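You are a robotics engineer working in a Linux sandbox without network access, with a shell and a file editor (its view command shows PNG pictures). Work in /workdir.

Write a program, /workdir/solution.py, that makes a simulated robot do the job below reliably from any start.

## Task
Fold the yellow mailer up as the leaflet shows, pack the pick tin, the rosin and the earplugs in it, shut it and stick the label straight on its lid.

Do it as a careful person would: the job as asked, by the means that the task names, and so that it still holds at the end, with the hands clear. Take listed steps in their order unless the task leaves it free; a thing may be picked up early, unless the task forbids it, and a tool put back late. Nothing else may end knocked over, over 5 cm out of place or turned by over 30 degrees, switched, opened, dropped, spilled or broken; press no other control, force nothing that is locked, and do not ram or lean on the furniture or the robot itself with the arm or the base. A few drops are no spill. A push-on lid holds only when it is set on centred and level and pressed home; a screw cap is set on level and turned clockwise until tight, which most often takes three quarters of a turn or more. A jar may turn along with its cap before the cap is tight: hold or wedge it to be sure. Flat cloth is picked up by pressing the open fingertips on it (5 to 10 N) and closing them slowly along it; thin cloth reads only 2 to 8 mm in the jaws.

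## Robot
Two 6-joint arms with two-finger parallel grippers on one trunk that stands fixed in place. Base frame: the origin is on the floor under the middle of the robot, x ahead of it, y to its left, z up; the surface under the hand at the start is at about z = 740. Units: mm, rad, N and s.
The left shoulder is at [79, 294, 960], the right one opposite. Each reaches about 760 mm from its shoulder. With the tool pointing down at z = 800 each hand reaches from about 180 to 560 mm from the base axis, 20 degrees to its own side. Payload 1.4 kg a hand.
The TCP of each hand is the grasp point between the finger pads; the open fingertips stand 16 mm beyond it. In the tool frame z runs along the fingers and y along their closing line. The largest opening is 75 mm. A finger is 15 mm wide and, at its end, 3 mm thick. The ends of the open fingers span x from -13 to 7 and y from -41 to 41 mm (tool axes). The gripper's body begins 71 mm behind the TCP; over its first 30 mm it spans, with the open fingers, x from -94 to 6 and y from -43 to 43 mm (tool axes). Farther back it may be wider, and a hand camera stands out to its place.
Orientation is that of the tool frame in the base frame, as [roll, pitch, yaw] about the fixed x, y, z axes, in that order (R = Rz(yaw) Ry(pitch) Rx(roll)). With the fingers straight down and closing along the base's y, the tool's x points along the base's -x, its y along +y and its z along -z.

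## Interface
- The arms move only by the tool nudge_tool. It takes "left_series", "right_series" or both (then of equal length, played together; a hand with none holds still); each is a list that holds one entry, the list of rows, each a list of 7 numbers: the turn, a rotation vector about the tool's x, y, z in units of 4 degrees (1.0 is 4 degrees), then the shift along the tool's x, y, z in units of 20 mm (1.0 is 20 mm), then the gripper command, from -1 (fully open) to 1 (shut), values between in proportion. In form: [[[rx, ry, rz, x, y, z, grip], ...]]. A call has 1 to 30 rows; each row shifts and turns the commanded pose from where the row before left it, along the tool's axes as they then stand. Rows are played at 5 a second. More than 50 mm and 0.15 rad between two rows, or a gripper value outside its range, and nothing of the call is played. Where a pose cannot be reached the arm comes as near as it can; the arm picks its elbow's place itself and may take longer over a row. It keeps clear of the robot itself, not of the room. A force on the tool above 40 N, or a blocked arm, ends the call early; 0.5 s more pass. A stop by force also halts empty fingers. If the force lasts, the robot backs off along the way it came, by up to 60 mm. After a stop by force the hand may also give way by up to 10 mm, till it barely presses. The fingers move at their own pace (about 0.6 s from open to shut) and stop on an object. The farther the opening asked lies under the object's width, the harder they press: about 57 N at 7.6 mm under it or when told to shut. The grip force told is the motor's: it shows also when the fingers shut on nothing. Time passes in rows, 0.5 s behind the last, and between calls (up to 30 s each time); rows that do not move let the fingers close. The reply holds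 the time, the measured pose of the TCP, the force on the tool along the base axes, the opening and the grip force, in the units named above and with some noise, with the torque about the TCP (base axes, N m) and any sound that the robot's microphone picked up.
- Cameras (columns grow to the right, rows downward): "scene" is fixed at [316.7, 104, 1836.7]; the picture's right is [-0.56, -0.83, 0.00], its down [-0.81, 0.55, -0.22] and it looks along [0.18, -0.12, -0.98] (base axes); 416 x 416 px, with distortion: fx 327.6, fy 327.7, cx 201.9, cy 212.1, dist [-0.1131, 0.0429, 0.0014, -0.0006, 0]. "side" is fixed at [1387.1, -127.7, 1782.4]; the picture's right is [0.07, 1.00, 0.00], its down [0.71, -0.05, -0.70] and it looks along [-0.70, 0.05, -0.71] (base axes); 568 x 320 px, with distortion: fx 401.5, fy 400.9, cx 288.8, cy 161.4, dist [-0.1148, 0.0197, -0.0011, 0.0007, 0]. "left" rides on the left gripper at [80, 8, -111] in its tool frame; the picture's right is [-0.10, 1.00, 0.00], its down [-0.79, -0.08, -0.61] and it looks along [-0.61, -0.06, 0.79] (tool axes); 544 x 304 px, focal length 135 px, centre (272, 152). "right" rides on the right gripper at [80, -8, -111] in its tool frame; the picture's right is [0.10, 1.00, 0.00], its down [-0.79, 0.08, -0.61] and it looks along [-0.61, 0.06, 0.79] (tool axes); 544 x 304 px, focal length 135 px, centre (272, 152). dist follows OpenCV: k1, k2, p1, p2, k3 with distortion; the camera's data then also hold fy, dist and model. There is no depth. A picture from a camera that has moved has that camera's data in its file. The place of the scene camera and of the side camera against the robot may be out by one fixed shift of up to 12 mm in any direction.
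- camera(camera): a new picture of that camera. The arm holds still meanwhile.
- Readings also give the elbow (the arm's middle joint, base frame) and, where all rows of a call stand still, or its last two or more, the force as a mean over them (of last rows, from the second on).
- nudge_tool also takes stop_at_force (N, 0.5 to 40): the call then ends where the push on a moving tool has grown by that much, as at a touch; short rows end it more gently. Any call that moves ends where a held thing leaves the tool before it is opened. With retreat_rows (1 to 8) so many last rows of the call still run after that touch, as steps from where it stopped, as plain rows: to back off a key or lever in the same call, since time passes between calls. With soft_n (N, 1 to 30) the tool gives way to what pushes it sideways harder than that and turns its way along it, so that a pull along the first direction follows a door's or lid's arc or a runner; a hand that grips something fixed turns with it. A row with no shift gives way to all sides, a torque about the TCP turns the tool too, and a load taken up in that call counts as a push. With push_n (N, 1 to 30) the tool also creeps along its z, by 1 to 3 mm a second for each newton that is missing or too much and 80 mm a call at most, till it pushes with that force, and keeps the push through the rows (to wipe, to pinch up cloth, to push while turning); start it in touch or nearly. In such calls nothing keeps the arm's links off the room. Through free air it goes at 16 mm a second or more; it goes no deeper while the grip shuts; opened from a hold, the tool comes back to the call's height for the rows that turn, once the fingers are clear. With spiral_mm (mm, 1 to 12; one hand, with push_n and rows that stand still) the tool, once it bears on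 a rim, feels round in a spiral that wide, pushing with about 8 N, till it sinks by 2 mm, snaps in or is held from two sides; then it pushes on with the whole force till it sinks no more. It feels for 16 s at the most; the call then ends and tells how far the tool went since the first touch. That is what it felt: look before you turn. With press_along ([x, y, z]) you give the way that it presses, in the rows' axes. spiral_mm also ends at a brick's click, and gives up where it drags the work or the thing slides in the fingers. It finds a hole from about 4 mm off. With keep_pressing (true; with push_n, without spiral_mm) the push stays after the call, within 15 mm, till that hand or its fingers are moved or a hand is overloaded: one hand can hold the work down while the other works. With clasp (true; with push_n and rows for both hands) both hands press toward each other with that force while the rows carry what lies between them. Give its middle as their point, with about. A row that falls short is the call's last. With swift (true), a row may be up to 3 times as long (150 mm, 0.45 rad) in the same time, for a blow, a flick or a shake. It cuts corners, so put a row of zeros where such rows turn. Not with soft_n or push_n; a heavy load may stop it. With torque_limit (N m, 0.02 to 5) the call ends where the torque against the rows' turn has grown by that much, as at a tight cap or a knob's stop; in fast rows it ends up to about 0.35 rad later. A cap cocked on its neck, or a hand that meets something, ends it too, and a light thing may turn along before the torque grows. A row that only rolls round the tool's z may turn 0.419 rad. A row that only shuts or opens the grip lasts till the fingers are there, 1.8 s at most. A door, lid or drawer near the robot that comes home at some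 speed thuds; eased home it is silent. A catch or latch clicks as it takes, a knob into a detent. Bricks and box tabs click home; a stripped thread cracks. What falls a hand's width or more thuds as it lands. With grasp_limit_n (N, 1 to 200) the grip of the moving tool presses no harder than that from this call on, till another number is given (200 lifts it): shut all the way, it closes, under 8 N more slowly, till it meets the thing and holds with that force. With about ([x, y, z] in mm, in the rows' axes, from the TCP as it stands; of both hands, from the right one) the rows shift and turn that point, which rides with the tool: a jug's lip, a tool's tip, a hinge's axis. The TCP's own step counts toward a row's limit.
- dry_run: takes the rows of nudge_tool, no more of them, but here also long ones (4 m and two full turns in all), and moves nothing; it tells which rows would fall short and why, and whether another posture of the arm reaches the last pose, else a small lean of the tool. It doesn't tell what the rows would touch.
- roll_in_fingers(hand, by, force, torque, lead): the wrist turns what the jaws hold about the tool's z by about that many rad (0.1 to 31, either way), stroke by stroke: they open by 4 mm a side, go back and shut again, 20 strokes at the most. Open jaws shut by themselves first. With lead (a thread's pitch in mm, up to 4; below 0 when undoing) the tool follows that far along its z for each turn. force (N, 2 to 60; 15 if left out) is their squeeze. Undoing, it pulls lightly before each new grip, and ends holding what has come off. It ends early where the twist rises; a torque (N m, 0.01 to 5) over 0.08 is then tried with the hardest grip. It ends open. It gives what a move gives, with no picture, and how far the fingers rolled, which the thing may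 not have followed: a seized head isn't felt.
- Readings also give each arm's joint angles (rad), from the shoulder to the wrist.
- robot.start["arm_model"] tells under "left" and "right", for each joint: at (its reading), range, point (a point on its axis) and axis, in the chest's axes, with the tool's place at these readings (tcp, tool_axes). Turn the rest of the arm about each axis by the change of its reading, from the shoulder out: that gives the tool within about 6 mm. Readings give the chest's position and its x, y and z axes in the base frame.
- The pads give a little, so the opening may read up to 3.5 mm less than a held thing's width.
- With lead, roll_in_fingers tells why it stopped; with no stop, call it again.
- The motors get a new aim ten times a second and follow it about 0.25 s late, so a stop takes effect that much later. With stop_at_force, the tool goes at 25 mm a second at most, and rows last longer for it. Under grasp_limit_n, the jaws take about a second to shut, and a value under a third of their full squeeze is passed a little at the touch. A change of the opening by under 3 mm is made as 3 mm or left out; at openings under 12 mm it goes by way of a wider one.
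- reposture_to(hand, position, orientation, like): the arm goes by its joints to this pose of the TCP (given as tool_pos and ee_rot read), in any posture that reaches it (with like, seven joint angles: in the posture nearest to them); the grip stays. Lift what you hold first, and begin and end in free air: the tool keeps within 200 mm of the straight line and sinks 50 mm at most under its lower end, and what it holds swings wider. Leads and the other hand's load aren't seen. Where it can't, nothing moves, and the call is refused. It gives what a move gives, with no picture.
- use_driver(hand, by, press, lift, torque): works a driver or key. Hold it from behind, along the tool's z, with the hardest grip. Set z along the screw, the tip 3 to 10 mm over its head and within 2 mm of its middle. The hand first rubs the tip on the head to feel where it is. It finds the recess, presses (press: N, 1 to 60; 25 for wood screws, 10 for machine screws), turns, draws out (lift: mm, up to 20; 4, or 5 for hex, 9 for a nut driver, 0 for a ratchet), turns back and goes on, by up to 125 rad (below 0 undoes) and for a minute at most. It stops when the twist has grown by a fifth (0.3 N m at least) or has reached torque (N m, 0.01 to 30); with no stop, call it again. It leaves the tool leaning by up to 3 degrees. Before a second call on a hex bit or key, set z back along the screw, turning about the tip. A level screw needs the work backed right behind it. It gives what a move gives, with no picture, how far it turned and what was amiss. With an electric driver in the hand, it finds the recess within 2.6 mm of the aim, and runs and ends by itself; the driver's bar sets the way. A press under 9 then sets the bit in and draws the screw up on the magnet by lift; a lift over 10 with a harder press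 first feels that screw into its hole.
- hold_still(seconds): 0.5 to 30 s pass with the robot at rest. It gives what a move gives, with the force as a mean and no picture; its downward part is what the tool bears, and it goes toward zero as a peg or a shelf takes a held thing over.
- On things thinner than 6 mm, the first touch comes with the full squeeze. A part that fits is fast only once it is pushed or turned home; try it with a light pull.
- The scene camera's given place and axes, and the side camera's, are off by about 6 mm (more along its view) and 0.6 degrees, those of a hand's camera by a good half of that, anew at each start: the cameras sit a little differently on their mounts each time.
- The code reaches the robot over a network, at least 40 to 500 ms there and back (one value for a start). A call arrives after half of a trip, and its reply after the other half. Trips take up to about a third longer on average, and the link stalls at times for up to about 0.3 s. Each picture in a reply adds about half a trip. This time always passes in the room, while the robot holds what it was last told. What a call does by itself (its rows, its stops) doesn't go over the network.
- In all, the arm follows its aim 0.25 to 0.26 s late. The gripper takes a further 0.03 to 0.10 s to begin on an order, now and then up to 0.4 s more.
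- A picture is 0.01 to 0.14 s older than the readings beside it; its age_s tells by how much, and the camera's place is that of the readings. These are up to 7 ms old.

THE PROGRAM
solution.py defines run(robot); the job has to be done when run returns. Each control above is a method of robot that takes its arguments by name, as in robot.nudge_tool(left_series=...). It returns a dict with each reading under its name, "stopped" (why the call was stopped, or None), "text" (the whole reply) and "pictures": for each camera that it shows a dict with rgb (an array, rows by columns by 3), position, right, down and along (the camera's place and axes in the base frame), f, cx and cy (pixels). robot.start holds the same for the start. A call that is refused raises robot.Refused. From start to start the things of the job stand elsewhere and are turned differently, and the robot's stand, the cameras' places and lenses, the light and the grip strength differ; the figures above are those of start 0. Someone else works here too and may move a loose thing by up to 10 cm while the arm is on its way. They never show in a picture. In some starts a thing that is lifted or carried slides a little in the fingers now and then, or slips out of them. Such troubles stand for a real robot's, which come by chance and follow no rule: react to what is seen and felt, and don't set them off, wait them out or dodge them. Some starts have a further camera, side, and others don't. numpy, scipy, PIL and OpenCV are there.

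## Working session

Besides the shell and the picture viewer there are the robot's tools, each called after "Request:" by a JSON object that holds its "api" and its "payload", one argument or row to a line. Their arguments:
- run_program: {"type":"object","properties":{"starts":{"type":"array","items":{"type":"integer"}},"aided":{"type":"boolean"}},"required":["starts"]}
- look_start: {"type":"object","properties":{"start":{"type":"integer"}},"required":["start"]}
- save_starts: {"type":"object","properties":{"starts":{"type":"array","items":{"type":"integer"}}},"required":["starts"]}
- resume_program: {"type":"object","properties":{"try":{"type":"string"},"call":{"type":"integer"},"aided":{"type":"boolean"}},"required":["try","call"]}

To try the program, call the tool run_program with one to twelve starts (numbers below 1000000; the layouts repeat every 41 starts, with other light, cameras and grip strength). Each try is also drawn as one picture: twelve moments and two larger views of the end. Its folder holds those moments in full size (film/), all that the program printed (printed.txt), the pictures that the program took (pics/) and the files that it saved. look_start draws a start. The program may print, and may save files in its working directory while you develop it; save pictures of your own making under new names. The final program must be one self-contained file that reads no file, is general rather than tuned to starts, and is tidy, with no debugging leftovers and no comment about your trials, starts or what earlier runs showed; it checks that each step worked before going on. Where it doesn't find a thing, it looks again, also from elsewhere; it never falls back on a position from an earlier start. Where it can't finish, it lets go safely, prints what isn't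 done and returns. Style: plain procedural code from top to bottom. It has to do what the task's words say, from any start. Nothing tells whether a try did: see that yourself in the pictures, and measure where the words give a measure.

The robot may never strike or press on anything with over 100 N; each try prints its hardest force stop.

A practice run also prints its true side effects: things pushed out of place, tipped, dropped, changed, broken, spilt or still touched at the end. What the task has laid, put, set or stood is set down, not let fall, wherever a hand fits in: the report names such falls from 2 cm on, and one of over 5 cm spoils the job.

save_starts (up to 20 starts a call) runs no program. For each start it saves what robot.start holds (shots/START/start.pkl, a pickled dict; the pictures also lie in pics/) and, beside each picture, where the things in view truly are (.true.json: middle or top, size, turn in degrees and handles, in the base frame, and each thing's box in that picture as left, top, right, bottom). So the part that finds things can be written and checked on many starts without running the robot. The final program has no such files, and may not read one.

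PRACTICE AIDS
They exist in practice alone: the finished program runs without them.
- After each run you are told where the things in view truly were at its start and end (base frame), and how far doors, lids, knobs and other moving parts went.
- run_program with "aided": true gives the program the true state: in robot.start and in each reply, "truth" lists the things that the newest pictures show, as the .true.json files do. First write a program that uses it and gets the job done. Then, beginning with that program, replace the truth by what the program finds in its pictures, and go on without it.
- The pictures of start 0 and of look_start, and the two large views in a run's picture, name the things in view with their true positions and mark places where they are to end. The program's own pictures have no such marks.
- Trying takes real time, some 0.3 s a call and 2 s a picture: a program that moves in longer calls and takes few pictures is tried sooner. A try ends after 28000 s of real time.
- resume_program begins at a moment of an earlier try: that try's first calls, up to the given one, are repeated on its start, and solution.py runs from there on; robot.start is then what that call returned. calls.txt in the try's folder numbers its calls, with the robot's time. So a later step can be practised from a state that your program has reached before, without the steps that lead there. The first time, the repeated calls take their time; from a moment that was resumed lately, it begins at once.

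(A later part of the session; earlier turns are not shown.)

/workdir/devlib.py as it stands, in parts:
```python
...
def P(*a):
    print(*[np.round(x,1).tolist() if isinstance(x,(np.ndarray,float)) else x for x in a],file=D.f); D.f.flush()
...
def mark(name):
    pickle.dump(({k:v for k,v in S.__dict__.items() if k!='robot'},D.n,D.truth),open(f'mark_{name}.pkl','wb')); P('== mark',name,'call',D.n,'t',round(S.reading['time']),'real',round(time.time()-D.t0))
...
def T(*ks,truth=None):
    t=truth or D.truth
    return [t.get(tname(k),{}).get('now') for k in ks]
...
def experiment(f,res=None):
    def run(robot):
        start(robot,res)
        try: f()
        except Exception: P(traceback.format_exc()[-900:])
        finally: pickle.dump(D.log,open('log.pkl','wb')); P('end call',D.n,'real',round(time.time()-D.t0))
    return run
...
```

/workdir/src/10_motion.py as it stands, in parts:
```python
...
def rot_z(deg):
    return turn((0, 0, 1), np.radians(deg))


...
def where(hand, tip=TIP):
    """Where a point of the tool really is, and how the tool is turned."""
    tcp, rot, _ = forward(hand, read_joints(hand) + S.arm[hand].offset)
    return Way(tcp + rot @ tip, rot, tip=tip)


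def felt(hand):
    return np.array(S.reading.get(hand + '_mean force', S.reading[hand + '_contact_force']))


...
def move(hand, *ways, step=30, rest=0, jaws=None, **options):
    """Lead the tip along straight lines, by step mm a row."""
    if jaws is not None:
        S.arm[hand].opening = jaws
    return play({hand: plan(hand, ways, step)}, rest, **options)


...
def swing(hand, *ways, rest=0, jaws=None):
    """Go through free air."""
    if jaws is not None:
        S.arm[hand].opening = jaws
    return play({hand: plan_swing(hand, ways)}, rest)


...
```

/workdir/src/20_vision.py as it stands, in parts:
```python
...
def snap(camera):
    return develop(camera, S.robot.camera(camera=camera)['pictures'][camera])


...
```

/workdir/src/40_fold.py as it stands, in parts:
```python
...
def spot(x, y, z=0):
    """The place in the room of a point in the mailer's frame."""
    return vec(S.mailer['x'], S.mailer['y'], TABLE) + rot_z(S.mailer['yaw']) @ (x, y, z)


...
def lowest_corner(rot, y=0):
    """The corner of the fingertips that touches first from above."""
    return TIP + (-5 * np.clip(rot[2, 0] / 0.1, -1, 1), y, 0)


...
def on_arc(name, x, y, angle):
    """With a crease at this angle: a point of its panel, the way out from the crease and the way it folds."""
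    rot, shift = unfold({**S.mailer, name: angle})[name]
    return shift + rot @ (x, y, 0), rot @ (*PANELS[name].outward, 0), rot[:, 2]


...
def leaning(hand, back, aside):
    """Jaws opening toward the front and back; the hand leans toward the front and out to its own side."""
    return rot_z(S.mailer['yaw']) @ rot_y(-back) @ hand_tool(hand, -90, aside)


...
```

```bash
cd /workdir; cat src/20_vision.py src/30_survey.py
```

```text
# ---------------------------------------------------------------- the mailer
# Its frame: origin on the table under the middle of the bottom, x toward the lid, y to the left.

CARD = 3.0
DEPTH, WIDTH, HEIGHT = 59.0, 103.4, 74.0    # from the middle to the bottom's creases; height of a wall
LID = 115.6                                 # from the lid's crease to that of the tuck flap

Panel = namedtuple('Panel', 'parent crease outward outline')


def cut_blank():
    """The panels of the flat blank, each after the one that it hangs on."""
    def mirrored(half):
        return half + [(x, -y) for x, y in reversed(half)]

    panels = {
        'bottom': Panel(None, None, None, mirrored([(-DEPTH, WIDTH), (DEPTH, WIDTH)])),
        'front': Panel('bottom', (-DEPTH, 0), (-1, 0), mirrored([(-132.5, 11), (-132.5, 100), (-DEPTH, 100)])),
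        'back': Panel('bottom', (DEPTH, 0), (1, 0), mirrored([(DEPTH, 100), (132.7, 100)])),
        'lid': Panel('back', (132.7, 0), (1, 0), mirrored([(132.7, 92), (248.3, 92)])),
        'tuck': Panel('lid', (248.3, 0), (1, 0), mirrored([(248.3, 87), (296, 87), (310, 81), (315, 68)]))}
    ear = [(62, 100), (62, 151), (66, 155), (115, 155), (128.5, 131), (131, 100)]
    wing = [(137, 92), (139.5, 108), (149, 125), (165, 142), (184, 156), (219, 156), (241, 92)]
    for hand, side in SIDE.items():
        for name, parent, outline in (
                ('front ear', 'front', [(-x, y) for x, y in ear]), ('back ear', 'back', ear), ('wing', 'lid', wing),
                ('outer', 'bottom', [(-60, WIDTH), (-60, 177.4), (60, 177.4), (60, WIDTH)]),
                ('rim', hand + ' outer', [(-58, 177.4), (-58, 184.1), (58, 184.1), (58, 177.4)]),
                ('inner', hand + ' rim', [(-56, 184.1), (-53.5, 257), (53.5, 257), (56, 184.1)])):
            outline = [(x, side * y) for x, y in outline]
            panels[f'{hand} {name}'] = Panel(parent, (0, outline[0][1]), (0, side), outline)
    return panels


PANELS = cut_blank()
CREASES = list(PANELS)[1:]


def flat_mailer(x, y, yaw):
    return {'x': x, 'y': y, 'yaw': yaw, **dict.fromkeys(CREASES, 0.0)}


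def unfold(mailer):
    """For each panel, the turn and shift that take its place in the blank to its place in the room."""
    frames = {'bottom': (rot_z(mailer['yaw']), vec(mailer['x'], mailer['y'], TABLE + CARD / 2))}
    for name in CREASES:
        panel = PANELS[name]
        rot, shift = frames[panel.parent]
        bend = turn((panel.outward[1], -panel.outward[0], 0), np.radians(mailer[name]))
        pivot = vec(*panel.crease, 0)
        frames[name] = rot @ bend, shift + rot @ (pivot - bend @ pivot)
    return frames


def on_panel(name, x, y, z=0, mailer=None):
    """The place in the room of a point of the blank; z is its height over the card's middle."""
    rot, shift = unfold(mailer or S.mailer)[name]
    return shift + rot @ (x, y, z)


def edge_samples():
    """Points along the panels' edges: panel number, place in the blank, direction out of the panel."""
    numbers, points, normals = [], [], []
    for number, panel in enumerate(PANELS.values()):
        corners = np.array(panel.outline, float)
        for start, end in zip(corners, np.roll(corners, -1, axis=0)):
            length = np.linalg.norm(end - start)
            normal = vec(end[1] - start[1], start[0] - end[0]) / length
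            normal *= np.sign(normal @ (start - corners.mean(axis=0)))
            count = int(length / 6) if length > 12 and abs(start[0] + 132.5) + abs(length - 22) > 1 else 0
            for share in (np.arange(count) + 0.5) / max(count, 1):
                numbers.append(number)
                points.append([*(start + share * (end - start)), 0])
                normals.append([*normal, 0])
    return np.array(numbers), np.array(points), np.array(normals)


EDGE_PANEL, EDGE_POINT, EDGE_NORMAL = edge_samples()


def placed(mailer, numbers, points):
    rots, shifts = map(np.array, zip(*unfold(mailer).values()))
    return np.einsum('nij,nj->ni', rots[numbers], points) + shifts[numbers]


def card_hits(mailer, origin, targets):
    """For rays from origin through the targets, the share of the way at which each panel is met."""
    hits = np.full((len(PANELS), len(targets)), np.inf)
    for number, (name, (rot, shift)) in enumerate(unfold(mailer).items()):
        start, way = (origin - shift) @ rot, (targets - origin) @ rot
        share = -start[2] / np.where(np.abs(way[:, 2]) < 1e-9, 1e-9, way[:, 2])
        corners = np.array(PANELS[name].outline, float)
        sides = np.roll(corners, -1, axis=0) - corners
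        offsets = (start[:2] + share[:, None] * way[:, :2])[:, None] - corners
        cross = sides[:, 0] * offsets[..., 1] - sides[:, 1] * offsets[..., 0]
        inside = ((cross >= 0).all(axis=1) | (cross <= 0).all(axis=1)) & (share > 0)
        hits[number, inside] = share[inside]
    return hits


# ---------------------------------------------------------------- pictures

def develop(camera, picture):
    """A picture with its camera's data and with maps of brightness and of yellow."""
    view = SimpleNamespace(camera=camera, rgb=picture['rgb'].astype(np.float32), lens=picture.get('dist'),
                           focus=vec(picture['f'], picture.get('fy', picture['f'])),
                           centre=vec(picture['cx'], picture['cy']))
    axes = np.array([picture['right'], picture['down'], picture['along']]).T
    view.place, view.axes = np.array(picture['position']), Rotation.from_matrix(axes).as_matrix()
    red, green, blue = np.moveaxis(view.rgb, 2, 0)
    view.bright, view.chroma = (red + green) / 2, (red + green) / 2 - blue
    view.yellow = (view.chroma > 0.5 * view.bright + 5) & (green > 0.6 * red) & (green < 1.1 * red)
    if camera in HANDS:
        tcp, rot = read_pose(camera)
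        view.joints, view.seat = read_joints(camera), (rot.T @ (view.place - tcp), rot.T @ view.axes)
        view.place, view.axes = camera_pose(view, S.arm[camera].offset, S.arm[camera].mount)
    return view


def camera_pose(view, offset, mount):
    tcp, rot, _ = forward(view.camera, view.joints + offset)
    return tcp + rot @ (view.seat[0] + mount[:3]), rot @ from_vector(mount[3:]) @ view.seat[1]


def snap(camera):
    return develop(camera, S.robot.camera(camera=camera)['pictures'][camera])


def project(view, points, pose=None):
    place, axes = pose or (view.place, view.axes)
    local = (points - place) @ axes
    flat = local[..., :2] / np.maximum(local[..., 2:], 1e-3)
    if view.lens is not None:
        square = np.minimum((flat ** 2).sum(axis=-1, keepdims=True), 1.5)
        flat = flat * (1 + view.lens[0] * square + view.lens[1] * square ** 2)
    return (flat * view.focus + view.centre).clip(-5000, 5000)


def sample(image, pixels):
    return map_coordinates(image, [pixels[..., 1], pixels[..., 0]], output=np.float32, order=1, cval=np.nan)


def least_squares(residual, start, spread, scale, rounds=4):
    """Robust fit of parameters that are known to lie near zero by about spread; also gives their doubt."""
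    values = start
    for _ in range(rounds):
        miss = residual(values)
        slope = np.array([residual(values + step) - miss for step in np.diag(spread * 1e-3)]).T * 1e3
        weight = 1 / (1 + (miss / scale) ** 2) / scale ** 2
        normal = slope.T @ (slope * weight[:, None]) + np.eye(len(values))
        values = values - spread * np.linalg.solve(normal, slope.T @ (weight * miss) + values / spread)
    return values, spread * np.sqrt(np.diag(np.linalg.inv(normal)))


def outline_in(view, mailer, pose=None):
    """The mailer's visible edge points: their numbers, places in the blank, pixels, outward directions
    in the picture, and whether more card lies behind them."""
    place, axes = pose or (view.place, view.axes)
    middle = placed(mailer, EDGE_PANEL, EDGE_POINT)
    out, up = (placed(mailer, EDGE_PANEL, EDGE_POINT + way) - middle for way in (EDGE_NORMAL, UP))
    along = np.cross(out, up)
    across = unit(np.cross(along, middle - place))
    across *= np.sign((across * out).sum(axis=1))[:, None]
    lift = np.sign(((place - middle) * up).sum(axis=1))[:, None] * CARD / 2
    points = middle + up * lift
    pixels = project(view, points, pose)
    tangent = unit(project(view, points + along, pose) - pixels)
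    normal = project(view, points + across, pose) - pixels
    normal = unit(normal - tangent * (normal * tangent).sum(axis=1)[:, None])
    distance = np.linalg.norm(points - place, axis=1)
    hidden = (card_hits(mailer, place, points) < 1 - 6 / distance).any(axis=0)
    beyond = card_hits(mailer, place, points + across * (2 + distance[:, None] / 100)).min(axis=0)
    height, width = view.bright.shape
    keep = (~hidden & (np.abs(beyond - 1) * distance > 8) & ((points - place) @ axes[:, 2] > 20)
            & (pixels > 3).all(axis=1) & (pixels < (width - 4, height - 4)).all(axis=1))
    return EDGE_PANEL[keep], (EDGE_POINT + UP * lift)[keep], pixels[keep], normal[keep], np.isfinite(beyond[keep])


def match_outline(view, mailer, reach, pose=None):
    """Find the mailer's silhouette within reach pixels of where it is expected."""
    numbers, points, pixels, normals, backed = outline_in(view, mailer, pose)
    steps = np.arange(-reach - 2, reach + 3.1, 0.5)
    lines = pixels[:, None] + normals[:, None] * steps[:, None]
    chroma, bright = sample(view.chroma, lines), sample(view.bright, lines)
    yellow = sample(view.yellow, lines) > 0.5
    border = yellow[:, :-10] & ~yellow[:, 10:] & (bright[:, 10:] > 0.4 * bright[:, :-10])
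    fall = np.nan_to_num(chroma[:, 3:-7] - chroma[:, 5:-5]).clip(0)
    best = (fall * border / (1 + (steps[4:-6] / reach) ** 2)).argmax(axis=1)
    weight = fall ** 2 * (np.abs(np.arange(fall.shape[1]) - best[:, None]) <= 2)
    shift = (weight * steps[4:-6]).sum(axis=1) / (weight.sum(axis=1) + 1e-9)
    good = ~backed & ((fall * border).max(axis=1) > 8)
    return numbers[good], points[good], (pixels + normals * shift[:, None])[good], normals[good]


def fit_camera(view, mailer):
    """Where the camera must be for its picture to show this mailer; None if it does not."""
    def moved(change):
        return view.place + change[:3], from_vector(change[3:]) @ view.axes

    def residual(change):
        return ((project(view, points, moved(change)) - pixels) * normals).sum(axis=1)

    change = np.zeros(6)
    for reach in (20, 12, 7, 4, 2.5):
        numbers, points, pixels, normals = match_outline(view, mailer, reach, moved(change))
        if len(points) < 50:
            return None
        points = placed(mailer, numbers, points)
        change, _ = least_squares(residual, change, vec(30, 30, 30, 0.1, 0.1, 0.1), reach / 4)
    return moved(change) if np.median(np.abs(residual(change))) < 0.6 else None


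def top_view(view, image, height, step):
    """An image laid out on the plane at this height: rows along x from 0, columns along y from -700."""
    x, y = np.meshgrid(np.arange(0, 900, step), np.arange(-700, 700, step), indexing='ij')
    return sample(image, project(view, np.dstack([x, y, np.full(x.shape, height)])))


def find_blank(views):
    """The rough place of the flat blank, and how well it fits there."""
    step, half = 5, 72
    votes = sum(np.nan_to_num(top_view(view, np.where(view.yellow, 1, -1.0 * (view.bright > 60)), TABLE, step))
                for view in views)
    votes = cv2.copyMakeBorder(np.sign(votes).astype(np.float32), half, half, half, half, cv2.BORDER_CONSTANT)
    best = (-1, None)
    for yaw in range(-180, 180, 3):
        shape = np.zeros((2 * half + 1, 2 * half + 1), np.float32)
        for panel in PANELS.values():
            corners = (np.array(panel.outline) @ rot_z(yaw)[:2, :2].T)[:, ::-1] / step + half
            cv2.fillPoly(shape, [np.round(corners).astype(np.int32)], 1)
        pattern = 2 * shape - cv2.dilate(shape, np.ones((11, 11)))
        _, score, _, (column, row) = cv2.minMaxLoc(cv2.matchTemplate(votes, pattern, cv2.TM_CCORR))
        if score / np.abs(pattern).sum() > best[0]:
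            best = score / np.abs(pattern).sum(), flat_mailer(row * step, column * step - 700, yaw)
    return best


def fit_arms(views, mailer):
    """Find the joints' zero errors and the cameras' seats from views of the flat blank.
    Gives the blank's place and the share of the views that agree."""
    def residual(values):
        shift, misses = vec(*values[24:26], 0), []
        for view, (place, axes) in seen:
            own = values[:12] if view.camera == 'left' else values[12:24]
            model, facing = camera_pose(view, own[:6], own[6:])
            place, axes = middle + shift + rot_z(values[26]) @ (place - middle), rot_z(values[26]) @ axes
            misses += [place - model + 170 * (axes - facing)[:, 2], 250 * to_vector(axes @ facing.T)]
        return np.concatenate(misses)

    middle = vec(mailer['x'], mailer['y'], 0)
    seen = [(view, pose) for view in views if (pose := fit_camera(view, mailer))]
    if min(sum(view.camera == hand for view, _ in seen) for hand in HANDS) < 4:
        return mailer, 0
    own = [0.02, 0.015, 0.015, 0.03, 0.03, 0.03, 2, 2, 2, 0.007, 0.007, 0.007]
    values, spread = np.zeros(27), vec(*own, *own, 30, 30, 5)
    for scale in (20, 5, 1.5):
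        values, _ = least_squares(residual, values, spread, scale, rounds=2)
    for hand, own in zip(HANDS, (values[:12], values[12:24])):
        S.arm[hand].goal = S.arm[hand].goal + own[:6] - S.arm[hand].offset
        S.arm[hand].offset, S.arm[hand].mount = own[:6], own[6:]
    agree = np.mean(np.abs(residual(values)).reshape(-1, 6).max(axis=1) < 6)
    return flat_mailer(*(vec(mailer['x'], mailer['y'], mailer['yaw']) + values[24:])), agree


def track(views, creases=(), reaches=(14, 8, 4, 2.5), mailer=None):
    """Fit the mailer's place and these creases to the views. Gives the fit and the doubt of each value."""
    def changed(values):
        return {**mailer, **{name: mailer[name] + value for name, value in zip(names, values)}}

    def residual(values):
        state = changed(values)
        return np.concatenate([((project(view, placed(state, numbers, points)) - pixels) * normals).sum(axis=1)
                               for view, (numbers, points, pixels, normals) in zip(views, matches)])

    mailer, names = mailer or S.mailer, ['x', 'y', 'yaw', *creases]
    values, spread = np.zeros(len(names)), vec(8, 8, 3, *[6] * len(creases))
    for reach in reaches:
        matches = [match_outline(view, changed(values), reach) for view in views]
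        values, doubt = least_squares(residual, values, spread, max(1, reach / 3), rounds=2)
    return changed(values), dict(zip(names, doubt))


# ---------------------------------------------------------------- getting one's bearings

EYE, GAZE = vec(80, 0, -111), vec(-0.61, 0, 0.79)   # a hand camera's place and axis in the tool frame


def hand_tool(hand, yaw=0, tilt=0, roll=0, spin=0):
    """The orientation for the left hand, or its mirror image for the right."""
    side = SIDE[hand]
    return tool(side * yaw, tilt, side * roll, side * spin)


def home(hand):
    return Way(vec(260, SIDE[hand] * 330, 960), hand_tool(hand, 0, 10))


def looking_at(target, rot, distance):
    return Way(np.array(target, float), rot, tip=EYE + distance * GAZE)


def look(hand, way):
    swing(hand, way, rest=1)
    return snap(hand)


def survey():
    """Find the blank and learn from it how far each arm is from where it reads."""
    for attempt in range(4):
        play({hand: plan_swing(hand, [home(hand)]) for hand in HANDS})
        views = [snap('scene')] * (attempt > 0)
        for hand in HANDS:
            views.append(look(hand, Way(vec(330, SIDE[hand] * (170 - 30 * attempt), 960), hand_tool(hand, -25))))
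            swing(hand, home(hand))
        score, mailer = find_blank(views)
        if score < 0.45:
            continue
        target, views = on_panel('bottom', 30, 0, mailer=mailer), []
        for hand in HANDS:
            for *angles, aside in ((-30, 0, 0, 0, 0), (-20, 10, 0, 70, 0), (-20, 15, -30, 90, 60), (0, 10, -45, 0, -40),
                                   (-40, 30, 0, -30, 0), (-30, 10, 0, -80, 0), (-30, -15, 0, 0, 100)):
                rot = hand_tool(hand, *angles)
                distance = (TABLE + 95 - target[2] + (rot @ (EYE - TIP))[2]) / -(rot @ GAZE)[2]
                for nearer in (0, 50, 100, 150):
                    way = looking_at(target + (0, SIDE[hand] * (aside + nearer), 0), rot, min(distance, 330))
                    way = way._replace(point=way.point + UP * max(0, distance - 330) * -(rot @ GAZE)[2])
                    if joints_for(hand, way) is not None:
                        views.append(look(hand, way))
                        break
            swing(hand, home(hand))
        S.mailer, agree = fit_arms(views, mailer)
        if agree > 0.85:
            return
    raise GiveUp('the flat mailer was not found')
```

```bash
cd /workdir; cat devlib.py lib.py geo.py o.sh mont.py; cat solution.py; cat runs/032_start12/solution.py
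```

```text
exec(open('/workdir/lib.py').read())
import traceback,os,copy
D=SimpleNamespace(n=0,log=[],truth={},t0=time.time())
class Wrap:
    def __init__(s,r): s._r=r; s.start=r.start; s.Refused=r.Refused
    def __getattr__(s,k):
        f=getattr(s._r,k)
        def g(**a):
            r=f(**a); D.n+=1
            for t in r.get('truth') or []: D.truth[t['name'].replace('yellow mailer ','')]=t
            if k=='camera':
                D.log.append(dict(n=D.n,cam=a['camera'],pic=r['pictures'][a['camera']],reading={x:y for x,y in S.reading.items() if x not in('pictures','truth','text')},truth=copy.deepcopy(D.truth),arm=copy.deepcopy(S.arm),mailer=dict(getattr(S,'mailer',{})),tag=getattr(D,'tag','')))
            elif k!='dry_run':
                odd=[l for l in r['text'].split('\n') if l and not l.startswith(('left_','right_','time','chest','stops so','stopped in','left joints','right joints','truth'))]
                if odd or r['stopped']: P('  !',D.n,r['stopped'],odd)
            return r
        return g
def P(*a):
    print(*[np.round(x,1).tolist() if isinstance(x,(np.ndarray,float)) else x for x in a],file=D.f); D.f.flush()
def start(robot,res=None):
    D.f=open('out.txt','w')
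    if res:
        run=glob.glob(f'/workdir/runs/{res[0]}*')[0]
        st,D.n,D.truth=pickle.load(open(f'{run}/mark_{res[1]}.pkl','rb')); S.__dict__.update(st); S.robot=Wrap(robot)
    else:
        begin(Wrap(robot))
        for t in robot.start.get('truth') or []: D.truth[t['name'].replace('yellow mailer ','')]=t
def mark(name):
    pickle.dump(({k:v for k,v in S.__dict__.items() if k!='robot'},D.n,D.truth),open(f'mark_{name}.pkl','wb')); P('== mark',name,'call',D.n,'t',round(S.reading['time']),'real',round(time.time()-D.t0))
NAMES={'front':'front wall','back':'back wall','lid':'','tuck':'tuck flap'}
def tname(k):
    if k in('front','back'): return k+' wall'
    if k=='lid': return 'lid'
    return k.replace('outer','outer wall').replace('inner','inner wall').replace('rim','wall top').replace('wing','lid wing')
def T(*ks,truth=None):
    t=truth or D.truth
    return [t.get(tname(k),{}).get('now') for k in ks]
def TM():
    t=D.truth.get('yellow mailer'); return t and (t['centre'],t['yaw']+90,t.get('tilt'))
def sync(*ks):
    for k in ks or CREASES:
        v=T(k)[0]
        if v is not None: S.mailer[k]=v
def rep(h,*a,tip=TIP,ks=()): P(*a,where(h,tip).point,'F',felt(h),'o',opening(h),T(*ks))
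def experiment(f,res=None):
    def run(robot):
        start(robot,res)
        try: f()
        except Exception: P(traceback.format_exc()[-900:])
        finally: pickle.dump(D.log,open('log.pkl','wb')); P('end call',D.n,'real',round(time.time()-D.t0))
    return run
import re
def dry(tg):
    """tg: hand -> list of ways; returns first short row (0-based) or None, and reason"""
    a={}; n=max(map(len,tg.values()))
    for h,W in tg.items():
        p,R=S.arm[h].aim; rows=[]
        for w in W+[W[-1]]*(n-len(W)):
            t=w.point-w.rot@w.tip; rows.append([*(np.degrees(to_vector(R.T@w.rot))/4).tolist(),*(R.T@(t-p)/20).tolist(),1-2*S.arm[h].opening/75]); p,R=t,w.rot
        a[h+'_series']=[rows]
    t=S.robot.dry_run(**a)['text']; m=re.findall(r'\(row (\d+): ([^;]*)',t)
    if not m: return None,''
    m=min(m,key=lambda x:int(x[0])); return int(m[0])-1,m[1]
def keyed(h,keys,a):
    """keys: rows (angle,pitch,yaw,roll)"""
    k=np.array(keys,float); b,y,r=[np.interp(a,k[:,0],k[:,i]) for i in (1,2,3)]; return rot_z(S.mailer['yaw'])@rot_y(-b)@hand_tool(h,y,0,r,0)
def arcs(h,crease,panel,pt,a0,a1,keys,tip,F,extra=(0,0,0),da=3):
    W=[]
    for b in np.linspace(a0,a1,max(2,int(abs(a1-a0)/da)+1)):
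        rot,shift=unfold({**S.mailer,crease:b})[panel]; W.append(Way(shift+rot@pt,keyed(h,keys,b),F*rot[:,2]+rot@extra,tip))
    return W
def truth_state(off=(7.5,-3.3,-1)):
    sync(); c,y,_=TM(); S.mailer.update(x=c[0]+off[0],y=c[1]+off[1],yaw=wrap(y)+off[2])
def see(h,way,ks=(),tag=''):
    D.tag=tag; v=look(h,way); D.tag=''; truth_state(); m0=dict(S.mailer); m,d=track([v],ks)
    P('see',tag,*[f"{k}:{m[k]:.1f}({m0[k]:.1f})~{d[k]:.1f}" for k in d]); S.mailer.update({k:m[k] for k in('x','y','yaw')})
import glob
for _f in sorted(glob.glob('/workdir/src/*.py')): exec(compile(open(_f).read(),_f,'exec'))
import pickle,time,sys
def offline(s=0):
    begin(SimpleNamespace(start=pickle.load(open(f'/workdir/shots/{s}/start.pkl','rb'))))
np.set_printoptions(suppress=True,precision=1,linewidth=200)
import types
_m=sys.modules['waymod']=types.ModuleType('waymod'); _m.Way=Way; Way.__module__='waymod'
from lib import *
def _box(x,y,z,s=6):
    g=[np.linspace(a,b,max(2,int(abs(b-a)/s)+1)) for a,b in (x,y,z)]; P=np.array(np.meshgrid(*g,indexing='ij')); m=np.ones(P.shape[1:],bool); m[1:-1,1:-1,1:-1]=0
    return P[:,m].T
_F=[]
for z in np.r_[np.arange(14,-56,-4.),-62,-70]:
    lo=np.interp(-z,[-14,10,30,45,55],[-5,-25,-45,-68,-98]); t=np.interp(-z,[-14,10,35,52],[3,8,15,25])
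    for x in np.linspace(lo,5,int((5-lo)/7)+2): _F+=[(x,0,z),(x,t,z)]
    for y in np.linspace(0,t,int(t/6)+2)[1:-1]: _F+=[(lo,y,z),(5,y,z)]
_F=np.array(_F)
_B=[_box((-94,6),(-43,43),(-92,-70),8)]
_B.append(np.array([(-44+31*cos(a),31*sin(a),z) for a in range(0,360,24) for z in range(-100,-205,-12)]))
def hand_points(hand,jaws):
    s=SIDE[hand]*8; cam=np.vstack([_box((69,91),(s-11,s+11),(-124,-100),11),[(x,s*x/80,-120) for x in range(-10,70,8)]])
    parts=[('f+',_F+(0,jaws/2,0)),('f-',(_F+(0,jaws/2,0))*(1,-1,1)),('rail',_B[0]),('motor',_B[1]),('cam',cam)]
    return np.vstack([p for _,p in parts]),np.concatenate([[n]*len(p) for n,p in parts])
def links(hand,q):
    arm=S.arm[hand]; rot,shift,pts=np.eye(3),np.zeros(3),[]
    for point,axis,angle in zip(arm.points,arm.axes,q-arm.at):
        pts.append(rot@point+shift); rot=rot@turn(axis,angle); shift=pts[-1]-rot@point
    return np.array(pts)
def panel_dist(P,mailer,names=None):
    out={}
    for name,(rot,shift) in unfold(mailer).items():
        if names and name not in names: continue
        L=(P-shift)@rot; c=np.array(PANELS[name].outline,float); s=np.roll(c,-1,0)-c
        near=(np.abs(L[:,2])<70)&(L[:,:2]>c.min(0)-70).all(1)&(L[:,:2]<c.max(0)+70).all(1); d=np.full(len(P),70.)
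        if near.any():
            o=L[near,None,:2]-c; cr=s[:,0]*o[...,1]-s[:,1]*o[...,0]; inside=(cr>=0).all(1)|(cr<=0).all(1)
            t=((o*s).sum(-1)/(s*s).sum(-1)).clip(0,1); e=np.linalg.norm(o-t[...,None]*s,axis=-1).min(1)*~inside
            d[near]=np.hypot(e,L[near,2])-1.5
        out[name]=d
    return out
_C={}
def cloud(hand,way,jaws,q=None):
    if (hand,jaws) not in _C: _C[hand,jaws]=hand_points(hand,jaws)
    P,N=_C[hand,jaws]; tcp=way.point-way.rot@way.tip; W=P@way.rot.T+tcp; far=np.maximum(14-P[:,2],0); r=np.zeros(len(P))
    if q is not None:
        k=links(hand,q); A=np.vstack([np.linspace(k[2],k[3],14),np.linspace(k[3],k[4],4),[k[5]]])
        W=np.vstack([W,A]); N=np.r_[N,['arm']*len(A)]; far=np.r_[far,[300]*len(A)]; r=np.r_[r,[36]*len(A)]
    return W,N,far,r
def clear(hand,way,jaws,mailer,touch=(),near=None,other=None,want=14):
    """worst (margin, what); margin is scaled so that near the fingertips less is asked of panels in touch"""
    q=joints_for(hand,way,near)
    if q is None: return (-99,'reach'),None
    W,N,far,r=cloud(hand,way,jaws,q); res=[]
    D=panel_dist(W,mailer); D['table']=W[:,2]-TABLE
    for name,d in D.items():
        d=d-r
        for t in touch:
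            if t=='table'==name: d=np.where(far>60,d+5,d+12)
            elif t==name: d=np.where(far>25,d+5,99)
            elif t[0]==name:
                m=np.char.startswith(N,t[2]); rot,shift=unfold(mailer)[name]; z=((W-shift)@rot)[:,2]*t[1]
                over=d<np.abs(z)-1.4
                d=np.where(m,np.where(over,z+10,d+10),d)
        i=d.argmin(); res.append((round(float(d[i]-.2*(d<2).sum()),1),f'{N[i]}/{name}'))
    d=np.hypot(np.maximum(W[:,0]-160,0),np.maximum(np.abs(W[:,2]-825)-25,0))-r+8; i=d.argmin(); res.append((round(float(d[i]),1),f'{N[i]}/slab'))
    lim=S.arm[hand].limits; res.append((round(float(np.minimum(q-lim[:,0],lim[:,1]-q).min())*100,1),'joint'))
    res.append((round(float(3.05-q[2])*60,1),'elbow'))
    if other is not None:
        from scipy.spatial import cKDTree
        d,j=cKDTree(other[0]).query(W); d=d-r-other[3][j]-15; i=d.argmin(); res.append((round(float(d[i]),1),f'{N[i]}/other {other[1][j[i]]}'))
    return min(res),q
def path_clear(hand,items,other=None,show=False):
    """items: (way,jaws,mailer,touch)"""
    q=None; worst=(99,'',0)
    for i,(w,j,m,t) in enumerate(items):
        c,q1=clear(hand,w,j,m,t,q,other)
        if q is not None and q1 is not None and np.abs(q1-q).max()>1.0: c=(-50,'jump')
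        q=q1
        if show: print(i,c,None if q is None else np.degrees(q).round())
        worst=min(worst,(*c,i))
        if worst[0]<=-50 and not show: break
    return worst
def optimise(f,x0,sig,n=150,seed=0):
    g=np.random.default_rng(seed); x=np.array(x0,float); b=f(x); sig=np.array(sig,float)
    for i in range(n):
        y=np.round(x+g.normal(size=len(x))*sig*g.choice([.2,.5,1])*(g.random(len(x))<.6)); c=f(y)
        if c[0]>b[0]: x,b=y,c
    return x,b

def best_rots(hand,f,n=3000,top=6,seed=0):
    """f(R)->(margin,..); random search over all orientations (yaw,tilt,roll=0,spin)"""
    g=np.random.default_rng(seed); res=[]
    for i in range(n):
        x=np.round([g.uniform(-180,180),np.degrees(np.arccos(g.uniform(0,1))),g.uniform(-180,180)]); R=hand_tool(hand,x[0],x[1],0,x[2])
        if abs(wrap(np.degrees(np.arctan2(-R[1,0],-R[0,0]))))>150: continue
        res.append((f(R),x))
    res.sort(key=lambda r:-r[0][0]); return res[:top]
def angles(hand,R):
    """yaw,tilt,roll with spin 0"""
    if hand=='right': M=np.diag([1,-1,1.]); R=M@R@M
    y,r,t=Rotation.from_matrix(R@np.diag([-1.,1,-1])).as_euler('ZXY',degrees=True); return np.round([y,-t,r]).tolist()
def ori(h,x,keys,a):
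    b,y,r=[np.interp(a,keys,x[i:3*len(keys):3]) for i in range(3)]; return rot_z(S.mailer['yaw'])@rot_y(-b)@hand_tool(h,y,0,r,0)
def holder(h,p,R,jaws=75):
    w=Way(spot(*p),R,tip=lowest_corner(R)); return w,cloud(h,w,jaws,joints_for(h,w))
def over(poses):
    def deco(f):
        def g(x,show=False):
            r=[]
            for S.mailer['x'],S.mailer['y'] in poses:
                r.append(f(x,show))
                if r[-1][0]<-40 and not show: break
            return min(r)
        return g
    return deco
def grip_way(h,wall,X,Y,psi,m,flip=1):
    sg=np.sign(X); s=SIDE[h]
    z=-vec(sg*sin(psi),s*cos(psi),0); x=flip*vec(-cos(psi),s*sg*sin(psi),0); R0=np.array([x,np.cross(z,x),z]).T
    rot,shift=unfold(m)[f'{h} {wall} ear']
    return Way(shift+rot@(X,s*Y,0),rot@R0)
def load(run,name,s=12):
    offline(s); st=pickle.load(open(glob.glob(f'/workdir/runs/{run}*')[0]+f'/mark_{name}.pkl','rb'))[0]; S.__dict__.update(st)
#!/bin/bash
d=$(ls -d /workdir/runs/* | tail -1); n=$(basename $d | cut -d_ -f1); for r in /workdir/runs/${n}_*; do echo "## $(basename $r)"; cut -c1-${1:-260} $r/out.txt; done
from lib import *
# mont.py run|- sel [overlay]
run=sorted(glob.glob('/workdir/runs/*'))[-1] if len(sys.argv)<2 or sys.argv[1]=='-' else sorted(glob.glob(f'/workdir/runs/{sys.argv[1]}*'))[0]
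L=pickle.load(open(run+'/log.pkl','rb')); a=sys.argv[2] if len(sys.argv)>2 else '-6:'
sel=eval('L['+a+']') if ':' in a else [e for e in L if str(e['n']) in a.split(',')]
Ts=[]
for e in sel:
    S.reading=e['reading']; S.arm=e['arm']; v=develop(e['cam'],e['pic']); im=(255*(e['pic']['rgb']/255)**.75).astype('u1').copy()
    if len(sys.argv)>3 and e['mailer']:
        for u in outline_in(v,e['mailer'])[2]: im[int(round(u[1])),int(round(u[0]))]=(0,0,255)
    if e['cam'] in('side','scene'):
        m=e['mailer'] or dict(x=380,y=0); u=project(v,vec(m['x']+20,m['y'],800)); k=2.2*400/v.focus[0]*np.linalg.norm(v.place-(380,0,800))/1200
        im=cv2.warpAffine(im,np.float32([[k,0,272-k*u[0]],[0,k,152-k*u[1]]]),(544,304),flags=cv2.INTER_CUBIC)
    cv2.putText(im,f"{e['n']} {e['cam']} {e['tag']}",(3,15),0,.5,(0,255,255)); Ts.append(im)
n=3 if len(Ts)>4 else min(2,len(Ts))
while len(Ts)%n: Ts.append(Ts[0]*0)
cv2.imwrite('/workdir/v/m.png',np.vstack([np.hstack(Ts[i:i+n]) for i in range(0,len(Ts),n)])[...,::-1])
exec(open('/workdir/devlib.py').read())
def boundary():
    g=np.random.default_rng(0); data=[]
    for i in range(70):
        Rr=hand_tool('right',g.choice([-85,-60,0,0]),g.uniform(0,40),g.uniform(-20,0)); Rl=hand_tool('left',g.choice([-90,-60,0,0]),g.uniform(0,40),g.uniform(-40,0))
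        pr=vec(g.uniform(370,430),g.uniform(-80,0),790); end=pr+(g.uniform(-120,20),-20,g.uniform(-30,70))
        pl=[end+(0,d,0) for d in np.linspace(250,0,26)]
        try:
            k,why=dry({'right':[Way(pr,Rr)],'left':[Way(p,Rl) for p in pl]})
        except Exception as e: P(str(e)[:100]); continue
        data.append((pr,Rr,pl,Rl,k,why))
    pickle.dump(data,open('dry.pkl','wb'))
def exp():
    h='left'; ks=('back','front','left front ear')
    let_go('right',rise=15); w=Way(spot(12,-45,3),facing('right',-82,35)); w=w._replace(tip=lowest_corner(w.rot)); S.arm['right'].pressing=w
    move('right',w._replace(point=w.point+12*UP),w._replace(force=-3*UP),w._replace(force=-20*UP),step=5,rest=1)
    R=leaning(h,20,35); tip=lowest_corner(R,-10)
    pry(h,'front',-132.5,25,R,tip,20,76,9,2.7)
    see(h,looking_at(spot(-90,60,20),facing('left',-60,10,-30),230),('front','back'))
    mark('pried')
    R=leaning(h,12,30); tip=lowest_corner(R,-12); a0=S.mailer['front']
    if a0>20:
        sh=lambda A,b=3:shove('front',-132.5,60,R,tip,18,A,b,((40,70),(3,0)))
        w=sh([a0],0)[0]._replace(force=vec(0,0,0)); out=rot_z(S.mailer['yaw'])@(-15,0,0)
        swing(h,w._replace(point=w.point+out+70*UP),jaws=24); move(h,w._replace(point=w.point+out),w,step=10)
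        for A in (np.arange(a0,80,4),np.arange(80,105,4),np.arange(108,125,4),np.arange(128,146,4)):
            W=sh(A)
            if A[0]>100: W=[w._replace(force=w.force-2*UP) for w in W]
            if A[0]>125: let_go('right'); snap(h); rep(h,'free',tip=tip,ks=ks)
            move(h,*W,step=10,rest=1); snap(h); rep(h,A[-1],W[-1].point,tip=tip,ks=ks); P('   ',TM())
        wait(12); snap(h); rep(h,'held',tip=tip,ks=ks)
        W=sh(np.arange(135,60,-8),0); move(h,*W,W[-1]._replace(point=W[-1].point+out+60*UP),step=12)
        see(h,looking_at(spot(-30,60,30),facing('left',-60,10,-30),230),('front','back'))
        mark('front')
    boundary()
run=experiment(exp,('033','held'))
exec(open('/workdir/devlib.py').read())
def exp():
    h='left'; ks=('back','lid','tuck','left back ear','left wing')
    g=ear_grip({**S.mailer,'left back ear':42}); back=-unit(g.rot[:,2]*(1,1,0))
    swing(h,g._replace(point=g.point+35*back+35*UP),jaws=26); move(h,g._replace(point=g.point+38*back),step=15); move(h,g,step=6); settle(h); snap(h); rep(h,'at',g.point,ks=ks)
    set_jaws(h,0,rest=6); snap(h); rep(h,'shut',S.reading['left_grip_force'],ks=ks)
    let_go('right'); swing('right',home('right'))
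    mark('pinch')
    m0=dict(S.mailer)
    def st(a0,a1,x=None):
        W=[]
        for a in np.linspace(a0,a1,int(abs(a1-a0)/4)+1)[1:]:
            S.mailer.update({'back':a,'left back ear':np.interp(a,(0,30,60,90,120,155),(42,38,27,8,-10,-17)),'x':np.interp(a,(60,140),(m0['x'],440))})
            W.append(ear_grip(S.mailer)._replace(force=-4*UP))
        move(h,*W,step=10,rest=1); return W[-1]
    for a in range(0,150,26):
        w=st(a,a+26); snap('side'); rep(h,a+26,w.point,ks=ks); P('   ',TM(),np.array(S.reading['left_wrist_torque'])*10)
    snap(h); wait(12); snap('side'); rep(h,'held',ks=ks)
    w=st(156,90); snap('side'); rep(h,'back',ks=ks); P(TM())
    set_jaws(h,20,rest=3); move(h,w._replace(point=w.point-60*w.rot[:,2],force=vec(0,0,0)),step=15); snap(h); snap('side'); rep(h,'off',ks=ks); P(TM())
    mark('back')
run=experiment(exp,('031','ear'))
```

View /workdir/start0/pics/000_scene.png

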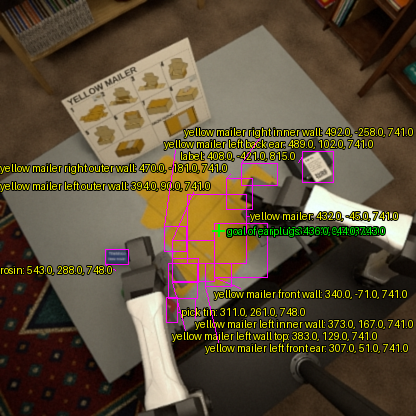

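```bash
cd /workdir; cat runs/034_start12/out.txt; ls runs/034_start12 runs/034_start12/film; cat runs/034_start12/calls.txt | sed -n 115,135p | cut -c1-200
```

```text
see  x:406.7(406.5)~0.4 y:-1.4(-1.3)~0.2 yaw:3.5(3.0)~0.1 front:-0.4(0.6)~0.9 back:72.8(77.2)~0.7
== mark pried call 127 t 259 real 106
end call 197 real 150
runs/034_start12:
calls.txt
dry.pkl
film
film.png
log.pkl
mark_pried.pkl
out.txt
pics
printed.txt
solution.py

runs/034_start12/film:
00_189s.png
01_201s.png
02_201s.png
03_212s.png
04_224s.png
05_224s.png
06_237s.png
07_237s.png
08_254s.png
09_267s.png
10_267s.png
11_277s.png
115 231.2 s nudge_tool
116 234.6 s nudge_tool
117 234.8 s camera
118 236.8 s nudge_tool
119 237.9 s nudge_tool
120 240.9 s nudge_tool
121 244.3 s nudge_tool
122 246.1 s nudge_tool
123 248.8 s nudge_tool
124 254.0 s nudge_tool
125 255.9 s nudge_tool
126 259.3 s nudge_tool
127 259.5 s camera
128 259.9 s dry_run
129 260.2 s dry_run
130 260.4 s dry_run
131 260.8 s dry_run
132 261.1 s dry_run
133 261.3 s dry_run
134 261.5 s dry_run
135 261.8 s dry_run
```

View /workdir/runs/034_start12/film.png

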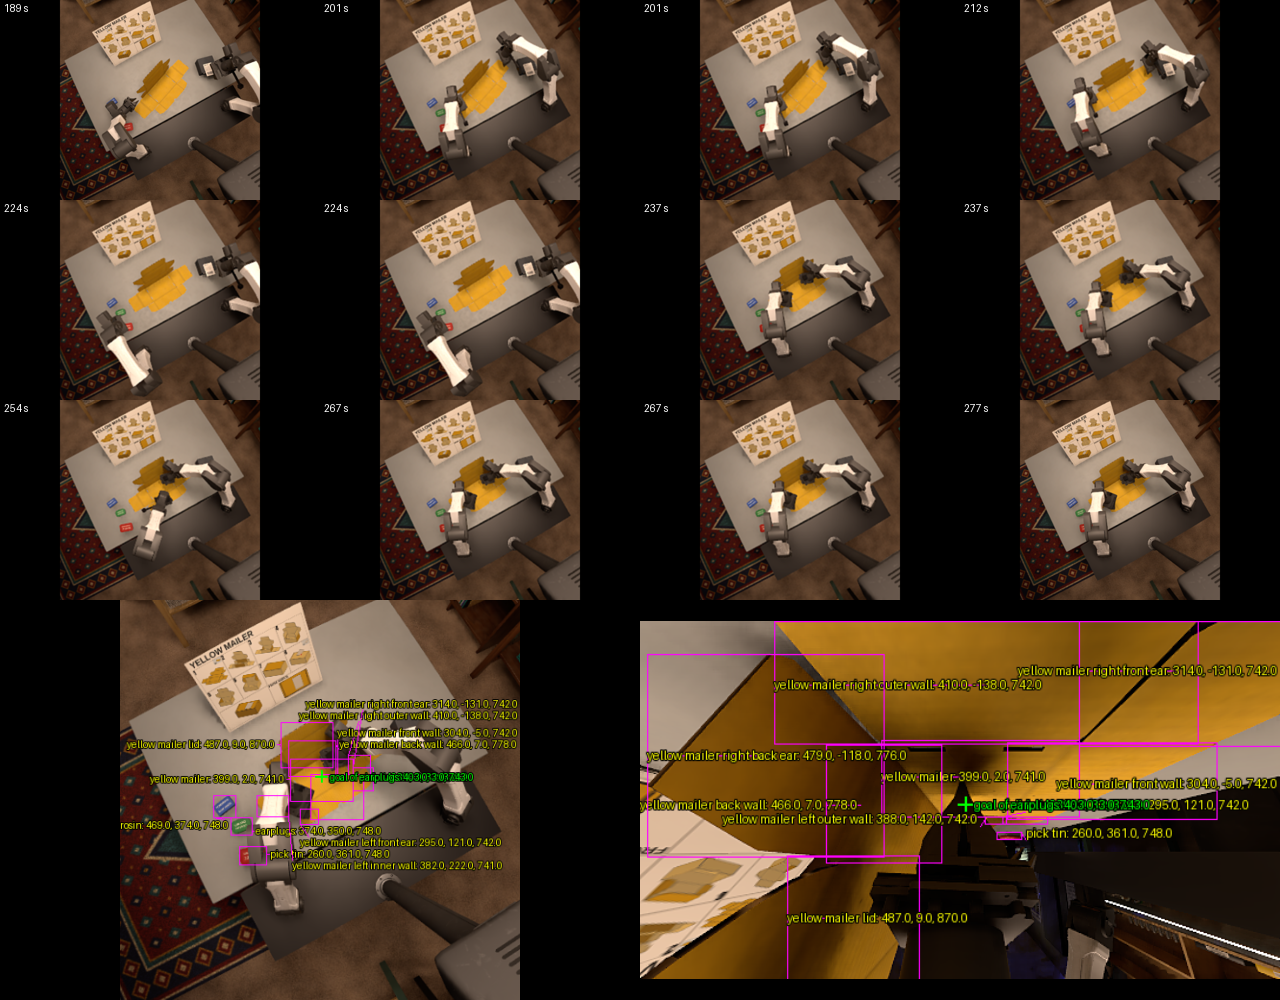

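```bash
cd /workdir; cat > solution.py <<'E'
exec(open('/workdir/devlib.py').read())
def loc(p): return rot_z(-S.mailer['yaw'])@(p-spot(0,0,0))
def dpry(hand,name,x,y,rot,tip,jaws,to,push,bend,ks):
    def r(t): snap(hand); P(t,loc(where(hand,tip).point),'F',felt(hand),T(*ks))
    edge,out,_=on_arc(name,x,y,0); edge=edge-CARD/2*UP
    swing(hand,Way(edge+10*out+90*UP,rot,tip=tip),jaws=jaws)
    move(hand,Way(edge+10*out+8*UP,rot,tip=tip),step=20,rest=1); r('above')
    move(hand,Way(edge+10*out,rot,-3*UP,tip),step=3,rest=1); r('down')
    move(hand,Way(edge,rot,-3*UP-3*out,tip),step=3,rest=1); r('edge')
    move(hand,Way(edge,rot,-2*UP-push*out,tip),step=3,rest=1); r('push'); snap('right')
    for a0 in range(4,to,12):
        ways=[]
        for angle in (a0,a0+4,a0+8):
            point,along,normal=on_arc(name,x,y,angle); ways.append(Way(point-CARD/2*normal,rot,bend*normal-push*along,tip))
        move(hand,*ways,step=10,rest=1); r(f'{angle} {np.round(loc(ways[-1].point))}')
        if a0>15 and T(name)[0]<3: break
    move(hand,Way(point+20*along+20*UP,rot,tip=tip),Way(point+20*along+40*out+20*UP,rot,tip=tip),step=15); r('off')
    return T(name)[0]
def exp():
    h='left'; ks=('front','left front ear')
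    for back,aside,jaws,Y in ((20,35,20,25),(20,20,30,40),(10,30,60,40)):
        R=leaning(h,back,aside); tip=lowest_corner(R,-jaws/2); P('--',back,aside,jaws)
        if dpry(h,'front',-132.5,Y,R,tip,jaws,70,9,2.7,ks)>10: break
    mark('pried')
run=experiment(exp,('034','pried'))
E
```

```text
(no output)
```

Request:
{"api": "resume_program", "payload": {
  "try": "034_start12",
  "call": 127,
  "aided": true
}}

```text
start 12: the program ran to its end; ended at 310 s after 48 calls; force stops 0; side effects: merch mailer is still touched; picture: runs/035_start12/film.png
truly, at the start (base frame, mm): yellow mailer middle [334.0, 1.0, 741.0], turned -89.0 degrees; pick tin middle [260.0, 361.0, 748.0], turned -108.0 degrees; yellow mailer inside top [338.0, 1.0, 743.0], turned -89.0 degrees; rosin middle [469.0, 374.0, 748.0], turned -80.0 degrees; earplugs middle [374.0, 350.0, 748.0], turned -97.0 degrees; label middle [342.0, -362.0, 815.0], turned -102.0 degrees; yellow mailer left inner wall middle [330.0, 221.0, 741.0], turned to 0.0 degrees (shut 90.0, open 0.0); yellow mailer left wall top middle [330.0, 181.0, 741.0], turned to 0.0 degrees (shut 90.0, open 0.0); yellow mailer front wall middle [238.0, -1.0, 741.0], turned to 0.0 degrees (shut 90.0, open 0.0); yellow mailer right front ear middle [241.0, -128.0, 741.0], turned to -0.0 degrees (shut 90.0, open 0.0); yellow mailer left outer wall middle [331.0, 141.0, 741.0], turned to -0.0 degrees (shut 90.0, open 0.0); yellow mailer right outer wall middle [336.0, -140.0, 741.0], turned to -0.0 degrees (shut 90.0, open 0.0); yellow mailer left back ear middle [426.0, 129.0, 741.0], turned to 0.0 degrees (shut 90.0, open 0.0); yellow mailer right wall top middle [337.0, -180.0, 741.0], turned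 to 0.0 degrees (shut 90.0, open 0.0); yellow mailer back wall middle [430.0, 2.0, 741.0], turned to -0.0 degrees (shut 90.0, open 0.0); yellow mailer left front ear middle [237.0, 125.0, 741.0], turned to -0.0 degrees (shut 90.0, open 0.0)
truly, at the end (base frame, mm): yellow mailer middle [405.0, 3.0, 741.0], turned -88.0 degrees; pick tin middle [260.0, 361.0, 748.0], turned -108.0 degrees; yellow mailer inside top [409.0, 3.0, 743.0], turned -88.0 degrees; rosin middle [469.0, 374.0, 748.0], turned -80.0 degrees; earplugs middle [374.0, 350.0, 748.0], turned -97.0 degrees; label middle [342.0, -362.0, 815.0], turned -102.0 degrees; yellow mailer back wall middle [473.0, 5.0, 778.0], turned to 77.1 degrees (shut 90.0, open 0.0); yellow mailer right outer wall middle [410.0, -138.0, 742.0], turned to 0.0 degrees (shut 90.0, open 0.0); yellow mailer right back ear middle [480.0, -121.0, 775.0], turned to -7.3 degrees (shut 90.0, open 0.0); yellow mailer front wall middle [310.0, 0.0, 742.0], turned to 0.1 degrees (shut 90.0, open 0.0); yellow mailer right front ear middle [315.0, -127.0, 742.0], turned to 0.9 degrees (shut 90.0, open 0.0); yellow mailer right wall top middle [411.0, -178.0, 742.0], turned to -0.1 degrees (shut 90.0, open 0.0); yellow mailer left front ear middle [307.0, 126.0, 742.0], turned to 1.0 degrees (shut 90.0, open 0.0); yellow mailer lid middle [494.0, 5.0, 870.0], turned to 0.1 degrees (shut 90.0, open 0.0); yellow mailer right lid wing middle [497.0, -114.0, 869.0], turned to 0.0 degrees (shut 90.0, open 0.0); yellow mailer right inner wall middle [412.0, -218.0, 742.0], turned to 0.1 degrees (shut 90.0, open 0.0)
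truly, parts that move: yellow mailer left inner wall turns from 90 (shut) to 0 (open) degrees: 0 at the start, 0 to 0.1 on the way, 0.1 at the end; yellow mailer left wall top turns from 90 (shut) to 0 (open) degrees: 0 at the start, -0.1 to 0 on the way, -0.1 at the end; yellow mailer front wall turns from 90 (shut) to 0 (open) degrees: 0 at the start, 0 to 0.6 on the way, 0.1 at the end; yellow mailer right front ear turns from 90 (shut) to 0 (open) degrees: -0 at the start, -0 to 0.9 on the way, 0.9 at the end; yellow mailer left outer wall turns from 90 (shut) to 0 (open) degrees: -0 at the start, -0 to -0 on the way, 0 at the end; yellow mailer right outer wall turns from 90 (shut) to 0 (open) degrees: -0 at the start, -0 to -0 on the way, 0 at the end; yellow mailer left back ear turns from 90 (shut) to 0 (open) degrees: 0 at the start, -0.1 to 0 on the way, -0.1 at the end; yellow mailer right wall top turns from 90 (shut) to 0 (open) degrees: 0 at the start, -0.1 to 0 on the way, -0.1 at the end
```

```bash
cd /workdir; ./o.sh; python mont.py - 1:7
```

```text
## 035_start12
-- 20 35 20
above [-145.2, 28.0, 7.3] F [-0.4, -0.1, 1.0] [0.6, 1.1]
down [-146.4, 31.8, 1.8] F [-4.7, 6.7, 15.3] [0.6, 1.1]
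edge [-144.5, 31.9, 1.5] F [-14.2, 10.4, 24.4] [0.6, 1.1]
push [-143.3, 31.0, 1.8] F [-17.3, 8.5, 20.6] [0.6, 1.1]
12 [-131.   25.   15.] [-78.8, 13.2, 50.1] F [0.6, -0.8, -2.1] [0.3, 1.0]
24 [-127.   25.   30.] [-77.3, 20.0, 57.5] F [0.6, -0.2, -2.2] [0.3, 1.0]
off [-183.6, 23.0, 61.0] F [0.7, -0.6, -1.3] [0.3, 1.0]
-- 20 20 30
above [-145.1, 45.3, 5.6] F [-0.5, 0.2, 0.1] [0.3, 1.0]
down [-146.2, 47.6, 1.5] F [-3.9, 1.1, 12.2] [0.3, 1.0]
edge [-144.8, 47.0, 1.5] F [-8.3, 2.6, 14.8] [0.3, 1.0]
push [-91.1, 35.6, 17.2] F [-0.4, 1.8, 0.9] [0.3, 1.0]
12 [-131.   40.   15.] [-78.9, 25.8, 44.8] F [-0.3, 0.5, -0.8] [0.3, 1.0]
24 [-127.   40.   30.] [-78.5, 32.7, 54.8] F [-0.7, -0.7, -0.9] [0.3, 1.0]
off [-185.5, 41.0, 58.8] F [1.8, -1.7, -0.3] [0.3, 1.0]
-- 10 30 60
above [-145.3, 42.7, 6.4] F [-0.1, 0.2, 1.4] [0.3, 1.0]
down [-146.8, 46.9, 0.3] F [-1.5, 2.3, 11.7] [0.3, 1.0]
edge [-143.7, 46.1, 0.7] F [-7.6, 2.7, 9.5] [0.3, 1.0]
push [-75.7, 30.0, 19.2] F [0.1, 0.4, 1.5] [0.1, 1.0]
12 [-131.   40.   15.] [-64.3, 21.3, 45.0] F [-0.6, -0.5, -1.1] [0.1, 1.0]
24 [-127.   40.   30.] [-63.6, 28.1, 54.1] F [-0.9, 0.9, -1.7] [0.1, 1.0]
off [-183.5, 41.0, 62.0] F [1.5, -1.9, -1.3] [0.1, 1.0]
== mark pried call 175 t 310 real 139
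end call 175 real 139
```

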